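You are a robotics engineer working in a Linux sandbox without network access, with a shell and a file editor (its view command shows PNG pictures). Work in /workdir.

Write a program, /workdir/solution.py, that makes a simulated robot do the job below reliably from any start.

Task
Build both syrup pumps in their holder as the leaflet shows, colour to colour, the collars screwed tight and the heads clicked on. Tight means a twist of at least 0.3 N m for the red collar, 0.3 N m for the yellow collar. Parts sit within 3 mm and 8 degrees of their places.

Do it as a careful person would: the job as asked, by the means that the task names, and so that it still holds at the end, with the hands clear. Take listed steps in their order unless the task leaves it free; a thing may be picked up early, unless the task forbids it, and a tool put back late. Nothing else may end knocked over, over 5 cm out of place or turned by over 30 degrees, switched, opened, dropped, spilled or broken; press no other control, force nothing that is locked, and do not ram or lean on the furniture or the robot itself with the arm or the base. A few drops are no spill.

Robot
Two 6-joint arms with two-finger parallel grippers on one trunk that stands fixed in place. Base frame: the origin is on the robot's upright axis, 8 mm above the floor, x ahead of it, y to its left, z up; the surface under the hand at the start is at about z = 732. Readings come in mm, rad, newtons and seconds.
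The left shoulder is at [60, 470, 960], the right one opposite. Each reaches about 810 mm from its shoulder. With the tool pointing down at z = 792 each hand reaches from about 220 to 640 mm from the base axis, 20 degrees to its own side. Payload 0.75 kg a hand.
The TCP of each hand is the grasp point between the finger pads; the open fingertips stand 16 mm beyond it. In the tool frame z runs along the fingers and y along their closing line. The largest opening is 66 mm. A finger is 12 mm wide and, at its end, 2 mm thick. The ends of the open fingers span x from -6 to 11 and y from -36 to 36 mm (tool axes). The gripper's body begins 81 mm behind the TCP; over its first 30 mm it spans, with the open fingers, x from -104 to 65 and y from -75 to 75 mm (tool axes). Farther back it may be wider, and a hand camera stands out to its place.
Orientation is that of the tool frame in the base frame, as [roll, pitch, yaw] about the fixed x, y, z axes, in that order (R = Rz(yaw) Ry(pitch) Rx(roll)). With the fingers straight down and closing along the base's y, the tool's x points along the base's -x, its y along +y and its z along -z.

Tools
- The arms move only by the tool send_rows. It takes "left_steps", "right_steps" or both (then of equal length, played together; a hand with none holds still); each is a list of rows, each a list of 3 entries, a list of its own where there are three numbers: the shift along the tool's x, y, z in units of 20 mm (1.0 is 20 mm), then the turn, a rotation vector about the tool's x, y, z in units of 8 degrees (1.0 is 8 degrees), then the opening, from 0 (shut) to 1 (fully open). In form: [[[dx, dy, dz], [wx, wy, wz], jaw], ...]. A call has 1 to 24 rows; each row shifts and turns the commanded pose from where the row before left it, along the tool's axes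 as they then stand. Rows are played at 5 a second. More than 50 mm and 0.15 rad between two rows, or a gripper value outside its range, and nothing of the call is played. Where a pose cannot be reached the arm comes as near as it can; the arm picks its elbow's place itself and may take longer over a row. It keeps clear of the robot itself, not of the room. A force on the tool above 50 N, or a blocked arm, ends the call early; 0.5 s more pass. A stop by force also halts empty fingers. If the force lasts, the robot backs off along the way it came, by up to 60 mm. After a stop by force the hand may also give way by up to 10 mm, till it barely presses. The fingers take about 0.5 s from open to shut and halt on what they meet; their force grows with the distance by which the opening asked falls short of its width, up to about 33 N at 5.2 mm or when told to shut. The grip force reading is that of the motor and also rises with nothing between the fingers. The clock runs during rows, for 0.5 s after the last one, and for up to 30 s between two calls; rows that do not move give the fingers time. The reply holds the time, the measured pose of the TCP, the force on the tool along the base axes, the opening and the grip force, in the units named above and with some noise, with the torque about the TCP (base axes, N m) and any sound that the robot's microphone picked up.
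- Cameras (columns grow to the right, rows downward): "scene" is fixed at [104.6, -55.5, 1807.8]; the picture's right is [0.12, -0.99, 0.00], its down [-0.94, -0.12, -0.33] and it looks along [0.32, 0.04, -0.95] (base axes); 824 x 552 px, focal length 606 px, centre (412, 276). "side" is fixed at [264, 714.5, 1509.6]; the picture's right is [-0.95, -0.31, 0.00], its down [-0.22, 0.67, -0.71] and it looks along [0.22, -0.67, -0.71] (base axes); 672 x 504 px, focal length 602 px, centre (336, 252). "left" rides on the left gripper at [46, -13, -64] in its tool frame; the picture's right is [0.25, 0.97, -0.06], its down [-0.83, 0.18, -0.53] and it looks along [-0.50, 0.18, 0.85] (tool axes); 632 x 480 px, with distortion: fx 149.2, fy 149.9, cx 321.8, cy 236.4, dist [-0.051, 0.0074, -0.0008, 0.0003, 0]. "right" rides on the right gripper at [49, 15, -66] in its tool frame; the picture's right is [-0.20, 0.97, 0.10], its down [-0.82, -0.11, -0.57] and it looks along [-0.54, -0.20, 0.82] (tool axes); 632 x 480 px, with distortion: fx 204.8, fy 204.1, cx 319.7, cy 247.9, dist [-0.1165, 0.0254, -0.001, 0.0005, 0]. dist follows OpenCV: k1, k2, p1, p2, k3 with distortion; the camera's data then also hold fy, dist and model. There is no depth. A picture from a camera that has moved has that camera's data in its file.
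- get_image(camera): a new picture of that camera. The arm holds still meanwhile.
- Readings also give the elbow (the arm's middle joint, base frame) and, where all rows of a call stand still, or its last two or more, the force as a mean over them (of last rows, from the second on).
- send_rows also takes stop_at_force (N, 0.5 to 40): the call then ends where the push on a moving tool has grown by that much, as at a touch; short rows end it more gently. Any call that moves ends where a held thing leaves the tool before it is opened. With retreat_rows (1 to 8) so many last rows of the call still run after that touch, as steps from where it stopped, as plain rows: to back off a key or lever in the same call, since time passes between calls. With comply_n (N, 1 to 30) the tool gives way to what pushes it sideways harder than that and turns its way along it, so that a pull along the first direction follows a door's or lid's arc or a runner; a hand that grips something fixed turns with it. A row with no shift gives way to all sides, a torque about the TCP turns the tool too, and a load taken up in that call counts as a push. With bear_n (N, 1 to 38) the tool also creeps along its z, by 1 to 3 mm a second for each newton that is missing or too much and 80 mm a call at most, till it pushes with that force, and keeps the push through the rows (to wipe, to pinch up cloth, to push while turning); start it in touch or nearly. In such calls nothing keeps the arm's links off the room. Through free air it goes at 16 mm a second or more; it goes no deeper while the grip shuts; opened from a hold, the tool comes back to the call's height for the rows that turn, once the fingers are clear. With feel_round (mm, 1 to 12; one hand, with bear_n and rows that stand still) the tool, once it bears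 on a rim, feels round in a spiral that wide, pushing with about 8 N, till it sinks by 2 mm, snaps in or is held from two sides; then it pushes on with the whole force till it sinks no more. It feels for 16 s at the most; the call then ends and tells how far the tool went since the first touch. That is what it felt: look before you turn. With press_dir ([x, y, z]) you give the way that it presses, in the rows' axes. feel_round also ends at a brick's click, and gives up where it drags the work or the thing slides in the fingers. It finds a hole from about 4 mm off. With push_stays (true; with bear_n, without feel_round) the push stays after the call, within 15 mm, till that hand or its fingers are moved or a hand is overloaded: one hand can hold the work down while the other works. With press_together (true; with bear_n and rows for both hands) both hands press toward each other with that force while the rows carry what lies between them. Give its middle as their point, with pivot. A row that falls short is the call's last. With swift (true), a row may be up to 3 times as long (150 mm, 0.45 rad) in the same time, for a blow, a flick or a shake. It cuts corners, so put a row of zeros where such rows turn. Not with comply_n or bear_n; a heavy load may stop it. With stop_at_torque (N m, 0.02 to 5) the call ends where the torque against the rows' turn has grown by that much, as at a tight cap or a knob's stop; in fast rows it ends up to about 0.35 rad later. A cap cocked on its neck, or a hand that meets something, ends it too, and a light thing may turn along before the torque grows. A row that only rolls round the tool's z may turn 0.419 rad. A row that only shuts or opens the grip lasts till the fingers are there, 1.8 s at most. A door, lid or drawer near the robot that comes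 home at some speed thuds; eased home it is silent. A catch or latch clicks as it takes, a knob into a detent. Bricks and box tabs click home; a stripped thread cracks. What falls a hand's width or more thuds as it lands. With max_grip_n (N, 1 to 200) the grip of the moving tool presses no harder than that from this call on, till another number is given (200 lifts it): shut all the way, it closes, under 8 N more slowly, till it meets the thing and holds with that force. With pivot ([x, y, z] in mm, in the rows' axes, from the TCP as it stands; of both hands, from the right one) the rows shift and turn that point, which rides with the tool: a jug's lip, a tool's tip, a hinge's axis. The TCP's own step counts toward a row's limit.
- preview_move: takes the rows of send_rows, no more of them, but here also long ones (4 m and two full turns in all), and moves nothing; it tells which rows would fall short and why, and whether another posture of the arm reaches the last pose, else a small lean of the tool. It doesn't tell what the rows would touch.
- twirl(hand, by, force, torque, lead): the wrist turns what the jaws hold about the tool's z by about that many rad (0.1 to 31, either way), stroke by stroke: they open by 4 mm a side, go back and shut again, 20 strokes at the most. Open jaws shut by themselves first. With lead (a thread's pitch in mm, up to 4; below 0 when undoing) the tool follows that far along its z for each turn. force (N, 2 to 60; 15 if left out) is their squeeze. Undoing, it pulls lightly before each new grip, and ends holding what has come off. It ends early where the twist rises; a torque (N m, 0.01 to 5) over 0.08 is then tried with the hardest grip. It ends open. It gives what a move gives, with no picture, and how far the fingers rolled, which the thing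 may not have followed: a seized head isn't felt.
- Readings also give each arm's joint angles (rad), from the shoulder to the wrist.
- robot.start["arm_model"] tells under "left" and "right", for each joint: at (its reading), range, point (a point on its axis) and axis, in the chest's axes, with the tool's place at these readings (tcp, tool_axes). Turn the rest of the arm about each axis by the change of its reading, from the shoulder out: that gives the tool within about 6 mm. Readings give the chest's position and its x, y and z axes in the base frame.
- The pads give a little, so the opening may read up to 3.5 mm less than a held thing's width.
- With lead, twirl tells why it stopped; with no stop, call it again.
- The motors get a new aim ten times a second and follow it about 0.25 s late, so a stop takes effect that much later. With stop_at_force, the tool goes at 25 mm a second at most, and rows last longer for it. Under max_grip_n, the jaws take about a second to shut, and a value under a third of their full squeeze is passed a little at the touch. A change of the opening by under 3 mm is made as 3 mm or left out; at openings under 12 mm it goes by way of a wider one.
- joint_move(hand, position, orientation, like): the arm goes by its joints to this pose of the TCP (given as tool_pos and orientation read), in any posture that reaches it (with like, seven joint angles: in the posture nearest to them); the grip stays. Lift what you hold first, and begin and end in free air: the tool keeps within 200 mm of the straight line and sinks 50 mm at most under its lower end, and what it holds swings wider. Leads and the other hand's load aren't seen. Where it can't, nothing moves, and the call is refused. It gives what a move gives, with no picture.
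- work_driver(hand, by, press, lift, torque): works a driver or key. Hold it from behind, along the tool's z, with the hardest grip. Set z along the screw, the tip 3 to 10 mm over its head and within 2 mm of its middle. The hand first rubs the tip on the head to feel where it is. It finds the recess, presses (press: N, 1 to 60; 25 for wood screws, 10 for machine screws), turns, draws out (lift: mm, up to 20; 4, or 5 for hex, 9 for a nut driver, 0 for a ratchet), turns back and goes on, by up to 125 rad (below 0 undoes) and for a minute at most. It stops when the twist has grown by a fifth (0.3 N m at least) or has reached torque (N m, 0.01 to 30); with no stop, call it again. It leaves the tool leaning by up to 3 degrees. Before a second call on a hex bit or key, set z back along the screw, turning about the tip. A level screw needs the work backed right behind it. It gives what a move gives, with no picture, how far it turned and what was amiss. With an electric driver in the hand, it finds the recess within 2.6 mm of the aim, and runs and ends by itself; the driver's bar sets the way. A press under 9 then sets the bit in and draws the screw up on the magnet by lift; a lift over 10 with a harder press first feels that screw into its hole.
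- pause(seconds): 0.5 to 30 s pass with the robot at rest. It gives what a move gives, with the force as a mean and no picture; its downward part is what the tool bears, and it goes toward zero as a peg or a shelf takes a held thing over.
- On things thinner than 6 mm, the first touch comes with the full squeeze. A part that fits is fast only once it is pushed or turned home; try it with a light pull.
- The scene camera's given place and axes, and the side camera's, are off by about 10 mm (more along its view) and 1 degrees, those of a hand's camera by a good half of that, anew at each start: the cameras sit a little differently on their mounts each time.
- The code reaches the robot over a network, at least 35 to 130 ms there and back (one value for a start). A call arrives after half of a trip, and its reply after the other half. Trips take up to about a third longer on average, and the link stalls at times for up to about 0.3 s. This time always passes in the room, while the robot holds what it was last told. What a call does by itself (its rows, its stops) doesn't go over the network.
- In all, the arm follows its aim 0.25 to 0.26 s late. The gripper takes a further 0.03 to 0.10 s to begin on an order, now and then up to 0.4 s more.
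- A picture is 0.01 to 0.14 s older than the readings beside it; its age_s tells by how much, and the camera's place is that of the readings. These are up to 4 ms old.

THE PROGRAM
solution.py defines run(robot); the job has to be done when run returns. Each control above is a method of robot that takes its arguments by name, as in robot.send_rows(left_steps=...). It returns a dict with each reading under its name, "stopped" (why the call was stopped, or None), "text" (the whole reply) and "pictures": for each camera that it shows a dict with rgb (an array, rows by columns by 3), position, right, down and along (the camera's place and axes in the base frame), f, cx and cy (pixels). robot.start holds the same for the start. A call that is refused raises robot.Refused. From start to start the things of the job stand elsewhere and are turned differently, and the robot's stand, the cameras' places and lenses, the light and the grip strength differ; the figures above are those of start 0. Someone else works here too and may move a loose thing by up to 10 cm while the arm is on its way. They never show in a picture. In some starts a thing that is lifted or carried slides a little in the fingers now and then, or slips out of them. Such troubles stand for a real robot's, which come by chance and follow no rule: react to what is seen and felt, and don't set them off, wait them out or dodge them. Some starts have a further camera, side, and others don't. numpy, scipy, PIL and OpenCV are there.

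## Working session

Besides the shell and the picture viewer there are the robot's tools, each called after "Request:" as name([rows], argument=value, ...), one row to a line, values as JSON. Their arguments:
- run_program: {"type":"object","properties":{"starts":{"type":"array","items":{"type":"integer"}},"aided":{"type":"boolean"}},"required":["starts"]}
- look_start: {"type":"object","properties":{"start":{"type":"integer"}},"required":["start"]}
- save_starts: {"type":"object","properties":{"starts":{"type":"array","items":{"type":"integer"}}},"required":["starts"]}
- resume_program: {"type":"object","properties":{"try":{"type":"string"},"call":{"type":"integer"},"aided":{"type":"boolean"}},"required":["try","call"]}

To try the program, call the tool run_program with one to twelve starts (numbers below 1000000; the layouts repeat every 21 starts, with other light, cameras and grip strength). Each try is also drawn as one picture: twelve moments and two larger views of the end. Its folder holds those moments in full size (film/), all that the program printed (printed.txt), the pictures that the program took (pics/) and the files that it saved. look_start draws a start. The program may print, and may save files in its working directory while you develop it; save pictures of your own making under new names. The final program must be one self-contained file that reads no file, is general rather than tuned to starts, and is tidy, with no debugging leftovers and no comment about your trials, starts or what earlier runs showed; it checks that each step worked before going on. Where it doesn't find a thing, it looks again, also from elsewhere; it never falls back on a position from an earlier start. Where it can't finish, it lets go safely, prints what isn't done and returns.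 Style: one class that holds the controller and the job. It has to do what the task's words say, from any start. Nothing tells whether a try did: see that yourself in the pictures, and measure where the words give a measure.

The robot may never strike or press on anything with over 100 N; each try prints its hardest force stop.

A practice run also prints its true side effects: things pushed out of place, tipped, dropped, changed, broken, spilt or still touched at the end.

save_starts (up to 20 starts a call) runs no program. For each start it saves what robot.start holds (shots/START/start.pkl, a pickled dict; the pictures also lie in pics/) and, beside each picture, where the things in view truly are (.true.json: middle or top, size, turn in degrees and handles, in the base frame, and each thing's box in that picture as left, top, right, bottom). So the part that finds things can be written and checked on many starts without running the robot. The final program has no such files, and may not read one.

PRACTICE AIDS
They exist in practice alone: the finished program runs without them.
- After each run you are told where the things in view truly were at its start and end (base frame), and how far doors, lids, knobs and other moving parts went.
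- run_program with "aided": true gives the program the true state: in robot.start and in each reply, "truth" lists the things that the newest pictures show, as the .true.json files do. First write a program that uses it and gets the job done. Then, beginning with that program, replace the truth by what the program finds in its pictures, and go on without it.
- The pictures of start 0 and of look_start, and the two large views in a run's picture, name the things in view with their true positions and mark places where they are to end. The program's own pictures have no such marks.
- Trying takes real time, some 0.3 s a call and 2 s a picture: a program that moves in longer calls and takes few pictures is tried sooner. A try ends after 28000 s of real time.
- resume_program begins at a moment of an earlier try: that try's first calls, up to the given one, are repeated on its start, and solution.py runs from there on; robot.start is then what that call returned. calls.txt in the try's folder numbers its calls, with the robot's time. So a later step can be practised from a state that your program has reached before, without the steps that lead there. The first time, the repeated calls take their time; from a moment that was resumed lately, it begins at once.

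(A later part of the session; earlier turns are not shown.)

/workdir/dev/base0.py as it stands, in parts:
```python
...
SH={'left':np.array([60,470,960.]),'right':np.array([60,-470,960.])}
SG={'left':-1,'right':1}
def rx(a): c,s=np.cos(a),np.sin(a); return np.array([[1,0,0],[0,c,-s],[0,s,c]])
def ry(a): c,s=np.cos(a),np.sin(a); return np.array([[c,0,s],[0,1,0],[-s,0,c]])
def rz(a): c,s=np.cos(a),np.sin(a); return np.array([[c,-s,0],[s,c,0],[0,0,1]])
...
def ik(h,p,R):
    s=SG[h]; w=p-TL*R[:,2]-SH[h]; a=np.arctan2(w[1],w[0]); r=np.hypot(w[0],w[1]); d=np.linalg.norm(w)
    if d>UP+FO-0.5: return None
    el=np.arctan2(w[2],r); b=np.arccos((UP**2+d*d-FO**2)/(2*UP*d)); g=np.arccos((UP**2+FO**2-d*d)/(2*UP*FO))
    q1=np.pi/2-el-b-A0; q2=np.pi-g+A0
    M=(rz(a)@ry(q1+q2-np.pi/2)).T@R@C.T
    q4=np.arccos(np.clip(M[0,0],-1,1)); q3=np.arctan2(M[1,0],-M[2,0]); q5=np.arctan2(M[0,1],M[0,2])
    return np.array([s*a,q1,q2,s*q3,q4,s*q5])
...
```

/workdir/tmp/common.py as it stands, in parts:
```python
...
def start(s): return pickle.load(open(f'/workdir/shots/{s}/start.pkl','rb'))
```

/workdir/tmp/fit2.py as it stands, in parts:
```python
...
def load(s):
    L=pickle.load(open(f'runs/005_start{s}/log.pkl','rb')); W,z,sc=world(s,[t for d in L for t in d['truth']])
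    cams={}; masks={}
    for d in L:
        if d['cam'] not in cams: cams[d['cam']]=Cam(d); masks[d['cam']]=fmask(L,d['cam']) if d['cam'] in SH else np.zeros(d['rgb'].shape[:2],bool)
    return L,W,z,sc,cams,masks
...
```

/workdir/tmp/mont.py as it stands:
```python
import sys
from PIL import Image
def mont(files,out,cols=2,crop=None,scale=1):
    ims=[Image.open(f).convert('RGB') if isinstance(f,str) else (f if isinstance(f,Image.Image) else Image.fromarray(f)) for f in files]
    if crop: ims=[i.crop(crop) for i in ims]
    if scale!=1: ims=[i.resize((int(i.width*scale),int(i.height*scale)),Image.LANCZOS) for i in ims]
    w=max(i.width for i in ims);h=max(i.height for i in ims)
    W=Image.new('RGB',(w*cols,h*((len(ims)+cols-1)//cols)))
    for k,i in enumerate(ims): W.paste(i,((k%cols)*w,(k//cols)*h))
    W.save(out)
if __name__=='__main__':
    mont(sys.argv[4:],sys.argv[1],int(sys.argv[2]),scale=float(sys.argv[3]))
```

Request:
run_program(starts=[1], aided=true)

```text
start 1: the program ran to its end; ended at 87 s after 86 calls; force stops 0; side effects: none; picture: runs/008_start1/film.png
truly, at the start (base frame, mm): strawberry bottle middle [451.0, 210.0, 795.0], turned 5.0 degrees; pump barrel middle [500.0, 324.0, 797.0], turned 1.0 degrees; valve ball middle [570.0, 154.0, 772.0], turned -116.0 degrees; pump spring middle [533.0, 413.0, 761.0], turned -178.0 degrees; pump plunger middle [415.0, 128.0, 773.0], turned 13.0 degrees; mango bottle middle [377.0, -530.0, 795.0], turned 2.0 degrees; pump barrel middle [612.0, -251.0, 797.0], turned -127.0 degrees; valve ball middle [490.0, -215.0, 772.0], turned -90.0 degrees; pump spring middle [632.0, 40.0, 761.0], turned 122.0 degrees; pump plunger middle [348.0, -346.0, 773.0], turned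 149.0 degrees; red collar middle [658.0, 145.0, 760.0], turned 152.0 degrees; red pump head middle [315.0, -102.0, 757.0], turned 60.0 degrees; yellow collar middle [735.0, -407.0, 760.0], turned -1.0 degrees; yellow pump head middle [405.0, -69.0, 757.0], turned -154.0 degrees; drying rack middle [490.0, -306.0, 763.0], turned -90.0 degrees; drying rack middle [611.0, 235.0, 763.0], turned -116.0 degrees
truly, at the end (base frame, mm): strawberry bottle middle [451.0, 210.0, 795.0], turned 5.0 degrees; pump barrel middle [500.0, 324.0, 797.0], turned 1.0 degrees; valve ball middle [570.0, 154.0, 772.0], turned -116.0 degrees; pump spring middle [533.0, 413.0, 761.0], turned -178.0 degrees; pump plunger middle [415.0, 128.0, 773.0], turned 13.0 degrees; mango bottle middle [377.0, -530.0, 795.0], turned 2.0 degrees; pump barrel middle [612.0, -251.0, 797.0], turned -127.0 degrees; valve ball middle [490.0, -215.0, 772.0], turned -90.0 degrees; pump spring middle [632.0, 40.0, 761.0], turned 122.0 degrees; pump plunger middle [348.0, -346.0, 773.0], turned 149.0 degrees; red collar middle [658.0, 145.0, 760.0], turned 152.0 degrees; red pump head middle [315.0, -102.0, 757.0], turned 60.0 degrees; yellow collar middle [735.0, -407.0, 760.0], turned -1.0 degrees; yellow pump head middle [405.0, -69.0, 757.0], turned -154.0 degrees; drying rack middle [611.0, 235.0, 763.0], turned -116.0 degrees; leaflet middle [842.0, -25.0, 873.0], turned -91.0 degrees
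[1.  1.  4.7] rot [-3.2 -7.   1.8] q [488 400 769  -1 581   8] F [ 2.2 -0.   1.5] T [ 0.3 21.9 -2. ]
down t 49.7 cmd [0. 0. 0.] meas [1.7 0.8 6.8] rot [-3.2 -9.   1.8] q [488 402 763  -1 585   8] F [0.8 0.2 3. ] T [ 0.  16.3 -2. ]
pause t 51.3 cmd [0. 0. 0.] meas [1.8 0.8 6.5] rot [-3.2 -9.   1.8] q [488 402 765  -1 583   8] F [1.4 0.6 2.5] T [-2.7 17.8  2. ]
down t 52.8 cmd [0. 0. 0.] meas [0.8 0.9 5.4] rot [-3.2 -4.   1.8] q [488 402 767  -1 583   8] F [ 2.9 -0.5  2.5] T [ 2.2 18.3  1. ]
pause t 54.4 cmd [0. 0. 0.] meas [0.8 0.9 4.9] rot [-3.2 -6.   1.8] q [488 402 768  -1 583   8] F [2.4 0.2 1.5] T [-5.6 17.9 -3. ]
down t 55.9 cmd [0. 0. 0.] meas [1.6 0.9 6.8] rot [-3.2 -7.   1.8] q [488 402 763  -1 586   8] F [1.9 0.3 2.5] T [ 3.5 15.4  3. ]
pause t 57.5 cmd [0. 0. 0.] meas [1.4 0.7 6. ] rot [-3.2 -7.  -0.2] q [488 402 765  -1 585   7] F [1.9 0.3 1.8] T [ 2.1 15.5 -1. ]
down t 59.0 cmd [0. 0. 0.] meas [1.1 0.9 5.6] rot [-3.2 -5.  -0.2] q [488 402 766  -1 585   7] F [1.4 0.6 1.8] T [-0.7 15.6 -1. ]
pause t 60.6 cmd [0. 0. 0.] meas [0.8 1.  4.5] rot [-3.2 -5.  -0.2] q [488 402 768  -1 583   7] F [ 2.6 -0.2  1.7] T [-1.3 19.2  4. ]
slowdown t 63.9 cmd [0. 0. 0.] meas [-0.   0.9  3. ] rot [-3.2 -2.   1.8] q [488 402 771  -1 581   8] F [ 3.2 -0.2  2. ] T [-0.5 21.3 -2. ]
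slowdown t 67.2 cmd [0. 0. 0.] meas [0.5 0.9 4.2] rot [-3.2 -4.   1.8] q [488 402 769  -1 583   8] F [2.6 0.7 1. ] T [-1.4 14.9 -2. ]
slowdown t 70.6 cmd [0. 0. 0.] meas [0.8 1.  4.2] rot [-3.2 -5.   1.8] q [488 402 768  -1 581   8] F [ 3.2 -0.5  2.8] T [-5.5 19.4 -3. ]
slowdown t 73.9 cmd [0. 0. 0.] meas [0.  0.7 3.5] rot [-3.2 -2.   1.8] q [488 402 771  -1 581   8] F [ 4.2 -0.2  2. ] T [-4.1 17.9  1. ]
slowdown t 77.3 cmd [0. 0. 0.] meas [0.9 0.8 7.2] rot [-3.2 -9.   1.8] q [488 400 767  -1 583   8] F [1.5 1.3 3.3] T [-4.9 15.8  1. ]
slowdown t 80.6 cmd [0. 0. 0.] meas [0.3 0.8 5.8] rot [-3.2 -7.   1.8] q [488 400 771  -2 581   9] F [1.7 0.7 2.9] T [-3.3 20.  -1. ]
jm t 82.2 cmd [0. 0. 0.] meas [-1.5  2.  -5.1] rot [ 1.4 12.   5.1] q [488 409 775  -7 579  11] F [ 1.2 -0.1  2.9] T [-2.9 13.6 -3. ]
jm t 83.9 cmd [0. 0. 0.] meas [-1.9  1.3 -6. ] rot [ 1.4 14.   4.1] q [489 409 776  -7 579  11] F [ 2.  -0.1  2.9] T [-1.4 14.9  3. ]
jm t 85.5 cmd [0. 0. 0.] meas [-1.7  1.3 -5.5] rot [ 1.4 12.   2.1] q [489 409 775  -7 580  11] F [ 1.1 -0.3  2.1] T [-3.3 20.   1. ]
jm t 87.1 cmd [0. 0. 0.] meas [-1.8  1.5 -5.6] rot [ 3.2 12.   3. ] q [489 409 775  -7 579  11] F [0.1 0.1 1.7] T [-2.9 15.  -1. ]
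```

```bash
cd /workdir; head -52 runs/008_start1/printed.txt
```

```text
arr t 4.1 cmd [0. 0. 0.] meas [1.9 0.7 7.5] rot [ 1.4 -4.   4.1] q [490 403 759  -7 591  14] F [ 1.2 -0.1  2.6] T [ 2.8 14.7  1. ]
zero t 4.9 cmd [0. 0. 0.] meas [2.4 0.5 7. ] rot [ 1.4 -7.   4.1] q [490 403 760  -7 587  12] F [1.2 0.  2.7] T [ 3. 19. -1.]
zero t 5.7 cmd [0. 0. 0.] meas [2.4 0.5 7. ] rot [ 1.4 -7.   4.1] q [490 403 760  -7 587  12] F [ 1.8 -0.4  2.6] T [ 2.9 17.6 -1. ]
zero t 6.4 cmd [0. 0. 0.] meas [2.4 0.5 7. ] rot [ 1.4 -7.   4.1] q [490 403 760  -7 587  12] F [1.3 1.1 2.5] T [ 5.8 18.8  0. ]
zero t 7.2 cmd [0. 0. 0.] meas [2.4 0.5 7. ] rot [ 1.4 -7.   4.1] q [490 403 760  -7 587  12] F [1.6 0.3 2.6] T [ 7.1 16.  -1. ]
zero t 8.0 cmd [0. 0. 0.] meas [2.4 0.5 7. ] rot [ 1.4 -7.   4.1] q [490 403 760  -7 587  12] F [ 1.9 -0.4  2.7] T [ 4.4 18.9 -3. ]
zero t 8.7 cmd [0. 0. 0.] meas [2.4 0.5 7. ] rot [ 1.4 -7.   4.1] q [490 403 760  -7 587  12] F [ 1.7 -0.6  2.2] T [ 2.2 16.9 -3. ]
pause t 11.3 cmd [0. 0. 0.] meas [2.4 0.5 7. ] rot [ 1.4 -7.   4.1] q [490 403 760  -7 587  12] F [1.5 0.3 2. ] T [ 3.8 21.1  1. ]
y t 12.1 cmd [0.  0.5 0. ] meas [2.4 0.5 7. ] rot [ 1.4 -7.   4.1] q [490 403 760  -7 587  12] F [1.1 0.6 2.1] T [ 3.7 19.7  1. ]
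y t 12.8 cmd [-0.  1.  0.] meas [1.5 0.6 5.3] rot [ 1.4 -6.   2.1] q [490 403 763  -6 585  11] F [2.1 0.5 1.7] T [ 4.5 20.3  0. ]
y t 13.6 cmd [0.  1.5 0. ] meas [1.5 0.6 5.3] rot [ 1.4 -6.   2.1] q [490 403 763  -6 585  11] F [ 1.9 -0.7  2.3] T [ 4.6 23.2 -2. ]
y t 14.4 cmd [-0.  2.  0.] meas [1.5 0.6 5.3] rot [ 1.4 -6.   2.1] q [490 403 763  -6 585  11] F [ 2.  -0.4  2.2] T [ 6.5 18.1 -1. ]
y t 15.2 cmd [0.  2.5 0. ] meas [1.5 0.4 5.3] rot [ 1.4 -6.   1.1] q [490 403 763  -6 585  10] F [ 2.  -0.9  2.1] T [ 8.4 14.5  1. ]
y t 16.0 cmd [-0.  3.  0.] meas [1.3 1.2 5. ] rot [ 1.4 -4.   2.1] q [489 403 765  -5 585   9] F [ 1.7 -0.2  2.4] T [ 1.7 21.9 -2. ]
y t 16.8 cmd [0.  3.5 0. ] meas [1.3 1.3 4.8] rot [ 1.4 -4.   2.1] q [489 403 765  -5 585   9] F [ 2.7 -0.6  2.2] T [ 3.7 18.2 -4. ]
y t 17.5 cmd [-0.  4.  0.] meas [0.9 2.3 3.6] rot [-0.5 -4.   1.1] q [487 403 767  -2 583   6] F [ 3.9 -0.5  1.7] T [ 3.6 16.8  1. ]
y t 18.3 cmd [0.  4.5 0. ] meas [0.7 2.2 3.1] rot [-3.2 -3.   0.8] q [487 403 768   0 583   5] F [ 3.9 -0.1  1.7] T [ 4.5 21.7  1. ]
y t 19.1 cmd [-0.  5.  0.] meas [0.2 3.4 2.4] rot [-3.2 -0.  -0.2] q [486 403 769   0 583   2] F [ 4.4 -0.8  1.4] T [ 4.5 20.3 -3. ]
y t 19.8 cmd [0.  5.5 0. ] meas [0.2 3.4 2.4] rot [-3.2 -0.  -0.2] q [486 403 769   0 583   2] F [4.3 0.2 1.8] T [ 5.7 16.   2. ]
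y t 20.6 cmd [-0.  6.  0.] meas [0.2 3.4 2.4] rot [-3.2 -0.  -0.2] q [486 403 769   0 583   2] F [ 3.3 -0.1  2.4] T [ 6.1 24.5 -2. ]
-y t 21.4 cmd [0.  5.5 0. ] meas [0.3 3.4 2.5] rot [-3.2 -2.  -2.2] q [486 403 769   0 581   2] F [1.  0.1 2.3] T [ 2.4 21.1  1. ]
-y t 22.2 cmd [-0.  5.  0.] meas [0.3 3.4 2.5] rot [-3.2 -2.  -2.2] q [486 403 769   0 581   2] F [ 2.5 -0.3  3.1] T [ 3.  20.4 -3. ]
-y t 22.9 cmd [0.  4.5 0. ] meas [0.2 3.4 2. ] rot [-3.2 -2.  -2.2] q [486 403 771   0 580   2] F [ 4.  -0.1  2.4] T [-0.3 24.1 -3. ]
-y t 23.7 cmd [-0.  4.  0.] meas [0.2 3.4 2. ] rot [-3.2 -2.  -2.2] q [486 403 771   0 580   2] F [-2.1 -0.5 -0.2] T [ 0.1  1.4 -1. ]
-y t 24.6 cmd [0.  3.5 0. ] meas [0.2 3.4 2. ] rot [-3.2 -2.  -2.2] q [486 403 771   0 580   2] F [-2.8  0.3 -0.1] T [ 2.6 -4.4 -2. ]
-y t 25.4 cmd [-0.  3.  0.] meas [0.2 3.4 2. ] rot [-3.2 -2.  -2.2] q [486 403 771   0 580   2] F [-3.7  0.5 -0.2] T [ 0.4 -6.4 -2. ]
-y t 26.2 cmd [0.  2.5 0. ] meas [0.2 3.4 2. ] rot [-3.2 -2.  -2.2] q [486 403 771   0 580   2] F [-2.7  0.7  0.6] T [ 1.9 -5.  -5. ]
-y t 26.9 cmd [-0.  2.  0.] meas [0.2 3.4 2. ] rot [-3.2 -2.   1.8] q [486 403 771   0 580   3] F [-5.2  0.2  0.2] T [-1.7 -7.  -2. ]
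-y t 27.7 cmd [0.  1.5 0. ] meas [0.1 2.8 1.9] rot [-3.2 -2.   3.8] q [486 403 771   0 580   6] F [0.7 0.6 0.5] T [-4.7  6.6 -3. ]
-y t 28.5 cmd [-0.  1.  0.] meas [0.1 2.7 1.9] rot [-3.2 -2.   3.8] q [486 403 771   0 580   6] F [-6.   0.5  0.2] T [-4.6 -8.3  0. ]
-y t 29.4 cmd [0.  0.5 0. ] meas [0.4 2.1 2. ] rot [-3.2 -2.   3.8] q [487 403 771  -1 580   7] F [-0.8  0.4  0.5] T [-1.1  7.1  1. ]
-y t 30.1 cmd [0. 0. 0.] meas [0.4 2.1 2. ] rot [-3.2 -2.   3.8] q [487 403 771  -1 580   7] F [0.3 0.7 0.1] T [-0.5  5.   1. ]
x t 30.9 cmd [0.7 0.  0. ] meas [0.4 2.  2. ] rot [-3.2 -2.   3.8] q [487 403 771  -1 580   7] F [-5.2 -0.2  0.4] T [-3.3 -9.8 -2. ]
x t 31.6 cmd [1.4 0.  0. ] meas [0.7 1.9 1.9] rot [-3.2 -2.   3.8] q [487 404 769  -1 581   7] F [-9.7  0.9 -1. ] T [ -0.9 -19.8   1. ]
x t 32.4 cmd [2.1 0.  0. ] meas [0.9 1.9 1.9] rot [-3.2 -2.   3.8] q [487 405 768  -1 581   7] F [-9.9 -0.3 -1.4] T [ -3.  -20.4   0. ]
x t 33.2 cmd [ 2.8 -0.   0. ] meas [1.7 1.  2.1] rot [-3.2 -2.   1.8] q [488 406 763  -1 583   8] F [-9.9  1.3 -0.8] T [ -4.5 -21.7  -1. ]
x t 34.0 cmd [ 3.5 -0.   0. ] meas [2.  1.  1.6] rot [-3.2 -2.   1.8] q [488 409 762  -1 583   8] F [-9.5  0.  -0.7] T [ -2.3 -19.7   3. ]
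x t 34.8 cmd [ 4.2 -0.   0. ] meas [2.4 0.9 1.3] rot [-3.2 -0.   1.8] q [488 409 761  -1 583   8] F [-10.2   0.2  -0.7] T [ -0.2 -19.1   0. ]
x t 35.7 cmd [4.9 0.  0. ] meas [3.6 0.8 1.7] rot [-3.2 -0.   1.8] q [488 412 756  -1 587   8] F [-9.  -0.5 -1.3] T [  0.5 -21.3  -3. ]
x t 36.4 cmd [5.6 0.  0. ] meas [3.9 0.7 2. ] rot [-3.2 -0.   1.8] q [488 412 754  -1 588   8] F [-9.6  0.3 -1.3] T [ -2.9 -17.6   0. ]
x t 37.2 cmd [6.3 0.  0. ] meas [4.1 0.7 1.5] rot [-3.2 -0.   1.8] q [488 413 753  -1 588   8] F [-8.8  0.2 -1.1] T [ -2.  -12.7   1. ]
x t 38.0 cmd [7. 0. 0.] meas [5.5 0.8 2. ] rot [-3.2 -2.   1.8] q [488 417 748  -1 591   8] F [-9.7  0.1 -1.7] T [ -4.4 -18.9  -1. ]
x t 38.7 cmd [ 7.7 -0.   0. ] meas [5.6 0.8 1.8] rot [-3.2 -2.   1.8] q [488 417 746  -1 591   8] F [-10.1  -0.3  -0.6] T [ -2.9 -17.6   0. ]
x t 39.5 cmd [ 8.4 -0.   0. ] meas [7.  0.9 1.5] rot [-3.2 -2.   1.8] q [488 421 741  -1 593   8] F [-9.4  0.1 -1.5] T [ -0.2 -20.5   3. ]
x t 40.2 cmd [ 9.1 -0.   0. ] meas [7.1 1.  1.5] rot [-3.2 -2.   1.8] q [488 421 741  -1 593   8] F [-10.1  -0.2  -1.3] T [ -3.  -20.4   0. ]
x t 41.0 cmd [9.8 0.  0. ] meas [7.7 0.9 1.1] rot [-3.2 -2.   1.8] q [488 422 739  -1 594   8] F [-9.   0.4 -1.2] T [ -5.1 -18.2  -1. ]
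x t 41.9 cmd [10.5  0.   0. ] meas [8.4 0.9 0.6] rot [-3.2 -0.   1.8] q [488 424 735  -1 595   8] F [-10.2  -0.2  -1.4] T [ -5.8 -18.8  -2. ]
down t 43.4 cmd [0. 0. 0.] meas [0.9 0.8 2.6] rot [-3.2 -2.   1.8] q [488 404 767  -1 583   8] F [ 3.4 -0.4  1.9] T [-2.2 14.3  1. ]
pause t 45.1 cmd [0. 0. 0.] meas [0.9 0.8 2.3] rot [-3.2 -2.   1.8] q [488 404 768  -1 583   8] F [4.2 0.4 2.4] T [-4.1 19.3 -1. ]
down t 46.6 cmd [0. 0. 0.] meas [0.8 1.  4.8] rot [-3.2 -5.   1.8] q [488 400 768  -1 583   8] F [1.8 0.2 2. ] T [-0.8 12.8 -1. ]
pause t 48.2 cmd [0. 0. 0.] meas [1.  1.  4.7] rot [-3.2 -7.   1.8] q [488 400 769  -1 581   8] F [ 2.2 -0.   1.5] T [ 0.3 21.9 -2. ]
down t 49.7 cmd [0. 0. 0.] meas [1.7 0.8 6.8] rot [-3.2 -9.   1.8] q [488 402 763  -1 585   8] F [0.8 0.2 3. ] T [ 0.  16.3 -2. ]
```

```bash
cd /workdir; export OPENBLAS_NUM_THREADS=1; cat > tmp/fr2.py <<'E'
import sys; sys.path[:0]=['/workdir/dev','/workdir/tmp']
from base0 import *
import glob
np.set_printoptions(precision=1,suppress=True,linewidth=200)
def levers(h,q):
    s=SG[h]; R=rz(s*q[0]); p=SH[h]; ax=[s*R[:,2],R[:,1]]; pt=[p,p]; R=R@ry(q[1]); p=p+R@[59.55,0,300]; ax.append(R[:,1]); pt.append(p)
    R=R@ry(q[2]-np.pi/2); p=p+R@[FO,0,0]; ax.append(s*R[:,0]); R=R@rx(s*q[3]); ax.append(R[:,1]); R=R@ry(q[4]); ax.append(s*R[:,0]); pt+=[p]*3; R=R@rx(s*q[5])
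    M=[(0.8,pt[1]+.7*(pt[2]-pt[1]),1),(0.85,pt[2]+.6*(pt[3]-pt[2]),2),(0.7,p+R@[90,0,8],5)]
    return np.array([sum(np.cross(c-pt[j],[0,0,-9.81*m])@ax[j] for m,c,k in M if k>=j)/1000 for j in range(6)])
for s in (42,43,44):
  for h in SH:
    F=pickle.load(open(f'runs/007_start{s}/fric_{h}.pkl','rb'))
    for o in (0,44):
        E=np.array([f[0]-f[1] for f in F[o:o+44]])*1e3; a=E[[5,6,7,8,9,36,40,42]].mean(0); b=E[[22,23,24,25,26,27,38,41,43]].mean(0)
        print(s,h,'tau',levers(h,F[o][0]),'mid',(a+b)/2,'half',abs(a-b)/2)
for s in (1,10,18):
  L=pickle.load(open(f'runs/005_start{s}/log.pkl','rb'))
  for h in SH:
    D=[d for d in L if d['cam']==h]; X=[]
    for a,b in zip(D[3:],D[4:]):
        p0,R0=a['cmd'][h]; p1,R1=b['cmd'][h]; w=Rot.from_matrix(R1.T@R0).as_rotvec()
        qc=ik(h,p1,R1); qb=ik(h,p1+.15*(p0-p1),R1@Rot.from_rotvec(w*.15).as_matrix()); qm=ik(h,np.array(b['read'][h+'_tool_pos']),Rot.from_euler('xyz',b['read'][h+'_orientation']).as_matrix())
        X.append((qc-qm,levers(h,qm),qc-qb))
    X=np.array(X); out=[]
    for j in range(6):
        m=abs(X[:,2,j])>.02; A=np.c_[X[m,1,j],np.sign(X[m,2,j])]; c=np.linalg.lstsq(A,X[m,0,j]*1e3,rcond=1e-3)[0]; out.append(np.r_[c,(A@c-X[m,0,j]*1e3).std()])
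    print(s,h,*out)
E
python tmp/fr2.py
```

```text
42 left tau [0.  7.9 3.8 0.  0.3 0. ] mid [  0.4 -23.3  -5.6  -0.5  -3.2   0.1] half [ 1.5 16.5 10.4  2.6  7.3  1.2]
42 left tau [ 0.   3.6  3.3  0.   0.1 -0. ] mid [ -0.2 -10.5  -7.5   0.1  -0.5  -0.1] half [2.1 8.5 7.9 2.4 4.7 2.9]
42 right tau [0.  7.9 3.8 0.  0.3 0. ] mid [ -0.2 -23.7  -6.7  -0.2  -1.9   1.3] half [ 1.6 15.   7.9  2.5  1.9  3.8]
42 right tau [ 0.   3.6  3.3  0.   0.1 -0. ] mid [  0.6 -11.4  -8.   -0.    1.1   0.4] half [1.7 8.2 9.1 2.4 2.9 2.9]
43 left tau [0.  7.9 3.8 0.  0.3 0. ] mid [ -0.5 -22.9  -7.    1.2  -1.1  -1.5] half [ 2.3 15.5  9.   2.4  6.1  1.5]
43 left tau [ 0.   3.6  3.3  0.   0.1 -0. ] mid [ -1.4 -12.   -6.5   0.7  -0.3   0.8] half [2.6 8.8 8.8 3.2 5.3 1.4]
43 right tau [0.  7.9 3.8 0.  0.3 0. ] mid [  0.1 -23.1  -6.   -1.5  -2.3   2.3] half [ 1.2 16.3  9.   2.3  5.8  1.9]
43 right tau [ 0.   3.6  3.3  0.   0.1 -0. ] mid [ -0.2 -11.5  -7.2  -0.6   0.7   0.3] half [1.6 9.5 8.6 2.2 5.  2.4]
44 left tau [0.  7.9 3.8 0.  0.3 0. ] mid [ -0.1 -22.9  -7.1  -0.9  -1.9  -1.1] half [ 1.  15.7  8.5  3.6  5.7  2.1]
44 left tau [ 0.   3.6  3.3  0.   0.1 -0. ] mid [ -0.3 -11.9  -6.3   0.4   0.7  -1.4] half [ 1.8 10.5  8.8  2.8  5.9  2.6]
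44 right tau [0.  7.9 3.8 0.  0.3 0. ] mid [  0.6 -23.7  -6.3  -2.8  -0.8   2.4] half [ 1.2 15.5  7.5  3.5  2.2  1.4]
44 right tau [ 0.   3.6  3.3  0.   0.1 -0. ] mid [ -1.9 -12.1  -6.3   1.3   0.2  -2.1] half [1.7 9.9 9.3 3.8 5.4 2.4]
1 left [0.  2.1 2.3] [-2.6  9.3  7.1] [-1.9  4.8 11.1] [-6.1  1.3  1.4] [-87.7   6.7   6.4] [-0.   2.1  4. ]
1 right [0.  0.7 2.2] [-2.1  8.9  5.7] [-2.2  4.5  6.5] [-17.1   1.5   2.8] [-9.2  2.3  3.8] [-0.   2.6  4.5]
10 left [0.  2.  1.9] [-2.4 11.3  7.7] [-2.1  9.2 10.9] [-21.9   1.1   3. ] [-54.7   6.6   7.9] [-0.   2.5  3.9]
10 right [0.  1.8 2. ] [-2.4  9.6  4.7] [-1.7  3.5  5.1] [-18.    2.7   3.2] [-4.1  0.6  3.9] [-0.   3.6  4.8]
18 left [0.  1.3 2.3] [-2.3  9.5  5.6] [-2.4  5.5  6.6] [-11.4   1.7   2.8] [-65.8   6.5   5.4] [-0.   1.6  4.8]
18 right [0.  1.2 2.3] [-2.1  8.7  5.8] [-2.1  3.3  6.2] [-22.2   3.    3.1] [-10.    1.7   3.8] [-0.   4.8  5.2]
```

```bash
cd /workdir; cat tmp/fit2.py; python - <<'E'
import pickle
print({k:round(float(v),1) for k,v in pickle.load(open('tmp/D.pkl','rb')).items()})
s=pickle.load(open('shots/3/start.pkl','rb'))
print({k:(v if k!='rgb' else v.shape) for k,v in s['pictures']['left'].items()})
import sys; sys.path.insert(0,'tmp')
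from mont import mont
L=pickle.load(open('runs/007_start48/log.pkl','rb'))
mont([L[i]['rgb'] for i in (0,1,2,6,9,14)],'tmp/a.png',3,scale=.85)
E
```

```text
from fit1 import *
def fmask(L,h):
    A=np.array([cv2.GaussianBlur(d['rgb'],(0,0),1.5) for d in L if d['cam']==h and d['tag']=='rand']).astype(F32)
    A/=np.array([np.percentile(a.max(2),80) for a in A],F32)[:,None,None,None]
    chroma=np.percentile(A.max(3)-A.min(3),75,axis=0); m=(chroma<0.09).astype(np.uint8); m[:120]=0
    return cv2.dilate(cv2.morphologyEx(m,cv2.MORPH_OPEN,np.ones((3,3))),np.ones((13,13)))>0
def cut(E,m):
    O={}
    for i,e in E.items():
        k=~m[e.u[:,1].astype(int),e.u[:,0].astype(int)]
        if k.sum()>20 and e.length*k.mean()>30: O[i]=NS(u=e.u[k],n=e.n[k],P=e.P[k],prim=e.prim[k],g=e.g[k],length=e.length*k.mean())
    return O
def view(d,W,cams,masks):
    cam=cams[d['cam']]; C=d['C']
    v=render(cam,[(w.prims,inv(C)@w.T,w.s) for w in W],C[2,:3],d['g']); return cam,v,cut(edges(cam,v),masks[d['cam']])
def Jcam(cam,e):
    a=rows(cam,e.P,e.n); return -np.c_[a,np.cross(e.P,a)]
def refine(d,W,cams,masks,opp,use,its=3):
    for it in range(its):
        cam,v,E=view(d,W,cams,masks); J=[];r=[];w=[]
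        for i,e in E.items():
            if i not in use: continue
            off,q=match(v,opp,e,e.u,4 if it==0 else 2.5); J.append(Jcam(cam,e)); r.append(off); w.append(q*min(e.length/4,60)/len(q))
        if not J: return
        J=np.vstack(J);r=np.concatenate(r);w=np.concatenate(w); x=np.zeros(6)
        for k in (2,1.5,1,.7,.7):
            ww=w/(1+((r-J@x)/k)**2); H=J.T@(J*ww[:,None])+np.diag([.002]*3+[50]*3); x=np.linalg.solve(H,J.T@(ww*r))
        d['C']=d['C']@twist(x); d['cov']=np.linalg.inv(H); d['rms']=np.sqrt((ww*(r-J@x)**2).sum()/ww.sum())
def init(d,W,cams,masks):
    opp,d['g']=prep(d['rgb']); G=gradfield(opp); d['C']=camT(d); P0=np.diag([8.**2]*3+[.05**2]*3)
    for it in range(2):
        cam,v,E=view(d,W,cams,masks); ids=[i for i in E if W[i].kind!='holder' or W[i].ok]
        if not ids: d['n']=0; return
        Hs=np.vstack([Jcam(cam,NS(P=np.tile(E[i].P.mean(0),(2,1)),n=np.eye(2))) for i in ids]); S=Hs@P0@Hs.T+np.eye(len(Hs))*(9 if it==0 else 3)
        tot,got=agree([peaks(search(G,E[i],45 if it==0 else 15)) for i in ids],S,[min(40,E[i].length/4) for i in ids])
        if not got: d['n']=0; return
        k=np.array([[2*i,2*i+1] for i in got]).ravel(); x=P0@Hs[k].T@np.linalg.solve(S[np.ix_(k,k)],np.concatenate([got[i][0] for i in got])); d['C']=d['C']@twist(x)
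    d['n']=len(got); d['use']={ids[i]:round(got[i][1],2) for i in got}; d['vis']=ids; refine(d,W,cams,masks,opp,d['use'])
def load(s):
    L=pickle.load(open(f'runs/005_start{s}/log.pkl','rb')); W,z,sc=world(s,[t for d in L for t in d['truth']])
    cams={}; masks={}
    for d in L:
        if d['cam'] not in cams: cams[d['cam']]=Cam(d); masks[d['cam']]=fmask(L,d['cam']) if d['cam'] in SH else np.zeros(d['rgb'].shape[:2],bool)
    return L,W,z,sc,cams,masks
if __name__=='__main__':
  for s,xy in ((18,(530,30)),(10,(500,30)),(1,(510,0))):
    L,W,z,sc,cams,masks=load(s); d=L[0]; init(d,W,cams,masks); opp,_=prep(d['rgb']); G=gradfield(opp); best=None
    for a in np.radians(np.arange(-16,17,2)):
        h=NS(kind='holder',col=None,T=frame([*xy,z],rz(a)),prims=shape('holder'),s=sc,ok=True); cam,v,E=view(d,[h],cams,masks); p=peaks(search(G,E[0],50),1,0)[0]
        if best is None or p[1]>best[0][1]: best=(p,h)
    p,h=best; u=cam.proj(move(inv(d['C']),h.T[:3,3]))+p[0]; r=d['C'][:3,:3]@cam.ray(u)[0]; h.T[:3,3]=d['C'][:3,3]+r*(z-d['C'][2,3])/r[2]; W.append(h); print(s,'holder',p,untwist(h.T).round(2),'scene err',untwist(inv(camT(d))@d['C']).round(3))
    for d in L[1:]:
        if d['tag']!='jaw': init(d,W,cams,masks)
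    print([(d['n'],len(d.get('vis',[])),round(float(d.get('rms',0)),1)) for d in L if 'n' in d])
    pickle.dump((L,W,z,sc,masks),open(f'tmp/fit{s}.pkl','wb'))
{'b_w': 24.9, 'b_sh': 75.6, 'b_sh2': 78.4, 'b_nr': 15.9, 'b_bore': 12.7, 'b_l0': 34.4, 'b_l1': 73.1, 'b_top': 94.0, 'r_t': 3.9, 'r_z1': 35.3, 'r_r': 11.7, 'r_f0': 86.2, 'r_f1': 88.2, 'r_f': 15.5, 'r_r2': 12.0, 'r_bore': 9.8, 'r_top': 98.0, 'c_r': 20.1, 'c_z': 17.3, 'c_r2': 15.5, 'c_bore': 5.2, 'c_top': 28.0, 'h_r0': 10.5, 'h_z': 13.8, 'h_r': 14.0, 'h_top': 20.2, 'h_sz': 15.6, 'h_sy': 32.5, 'h_ez': 10.4, 'h_ey': 38.8, 'h_sr': 3.5, 'p_r': 8.3, 'p_z1': 12.4, 'p_r1': 4.9, 'p_z2': 42.3, 'p_r2': 3.5, 'p_top': 52.0, 's_r': 7.7, 's_bore': 6.8, 's_top': 29.3, 'v_r': 6.0, 'k_x': 115.0, 'k_y': 35.0, 'k_z': 9.6, 'o_x': 94.1, 'o_y': 39.6, 'o_z': 3.3, 'o_tx': 115.9, 'o_ty': 11.7, 'o_tz': 2.0, 'o_c': 49.9, 'o_in': 26.0, 'o_out': 29.3, 'o_top': 35.2, 'o_lip': 29.6, 'o_lz': 31.6, 'o_l0': 8.2, 'o_l1': 28.9, 'o_lw': 26.7, 'f_z': 16.0, 'f_x0': -3.0, 'f_x1': 8.0, 'f_t': 1.5, 'f_in': 0.0, 'f_bx0': -27.0, 'f_bx1': 33.0, 'f_bin': 6.0, 'f_bout': 29.0}
{'position': array([ 297.8,    4.2, 1071.3]), 'right': array([-0.2023,  0.9737,  0.1051]), 'down': array([0.7802, 0.0954, 0.6183]), 'along': array([ 0.592 ,  0.2071, -0.7789]), 'f': 228.7, 'cx': 327.5, 'cy': 233.6, 'fy': 229.3, 'dist': array([-0.0861,  0.0362, -0.0021, -0.0012,  0.    ]), 'model': 'radial', 'age_s': 0.029, 'rgb': (480, 632, 3)}
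```

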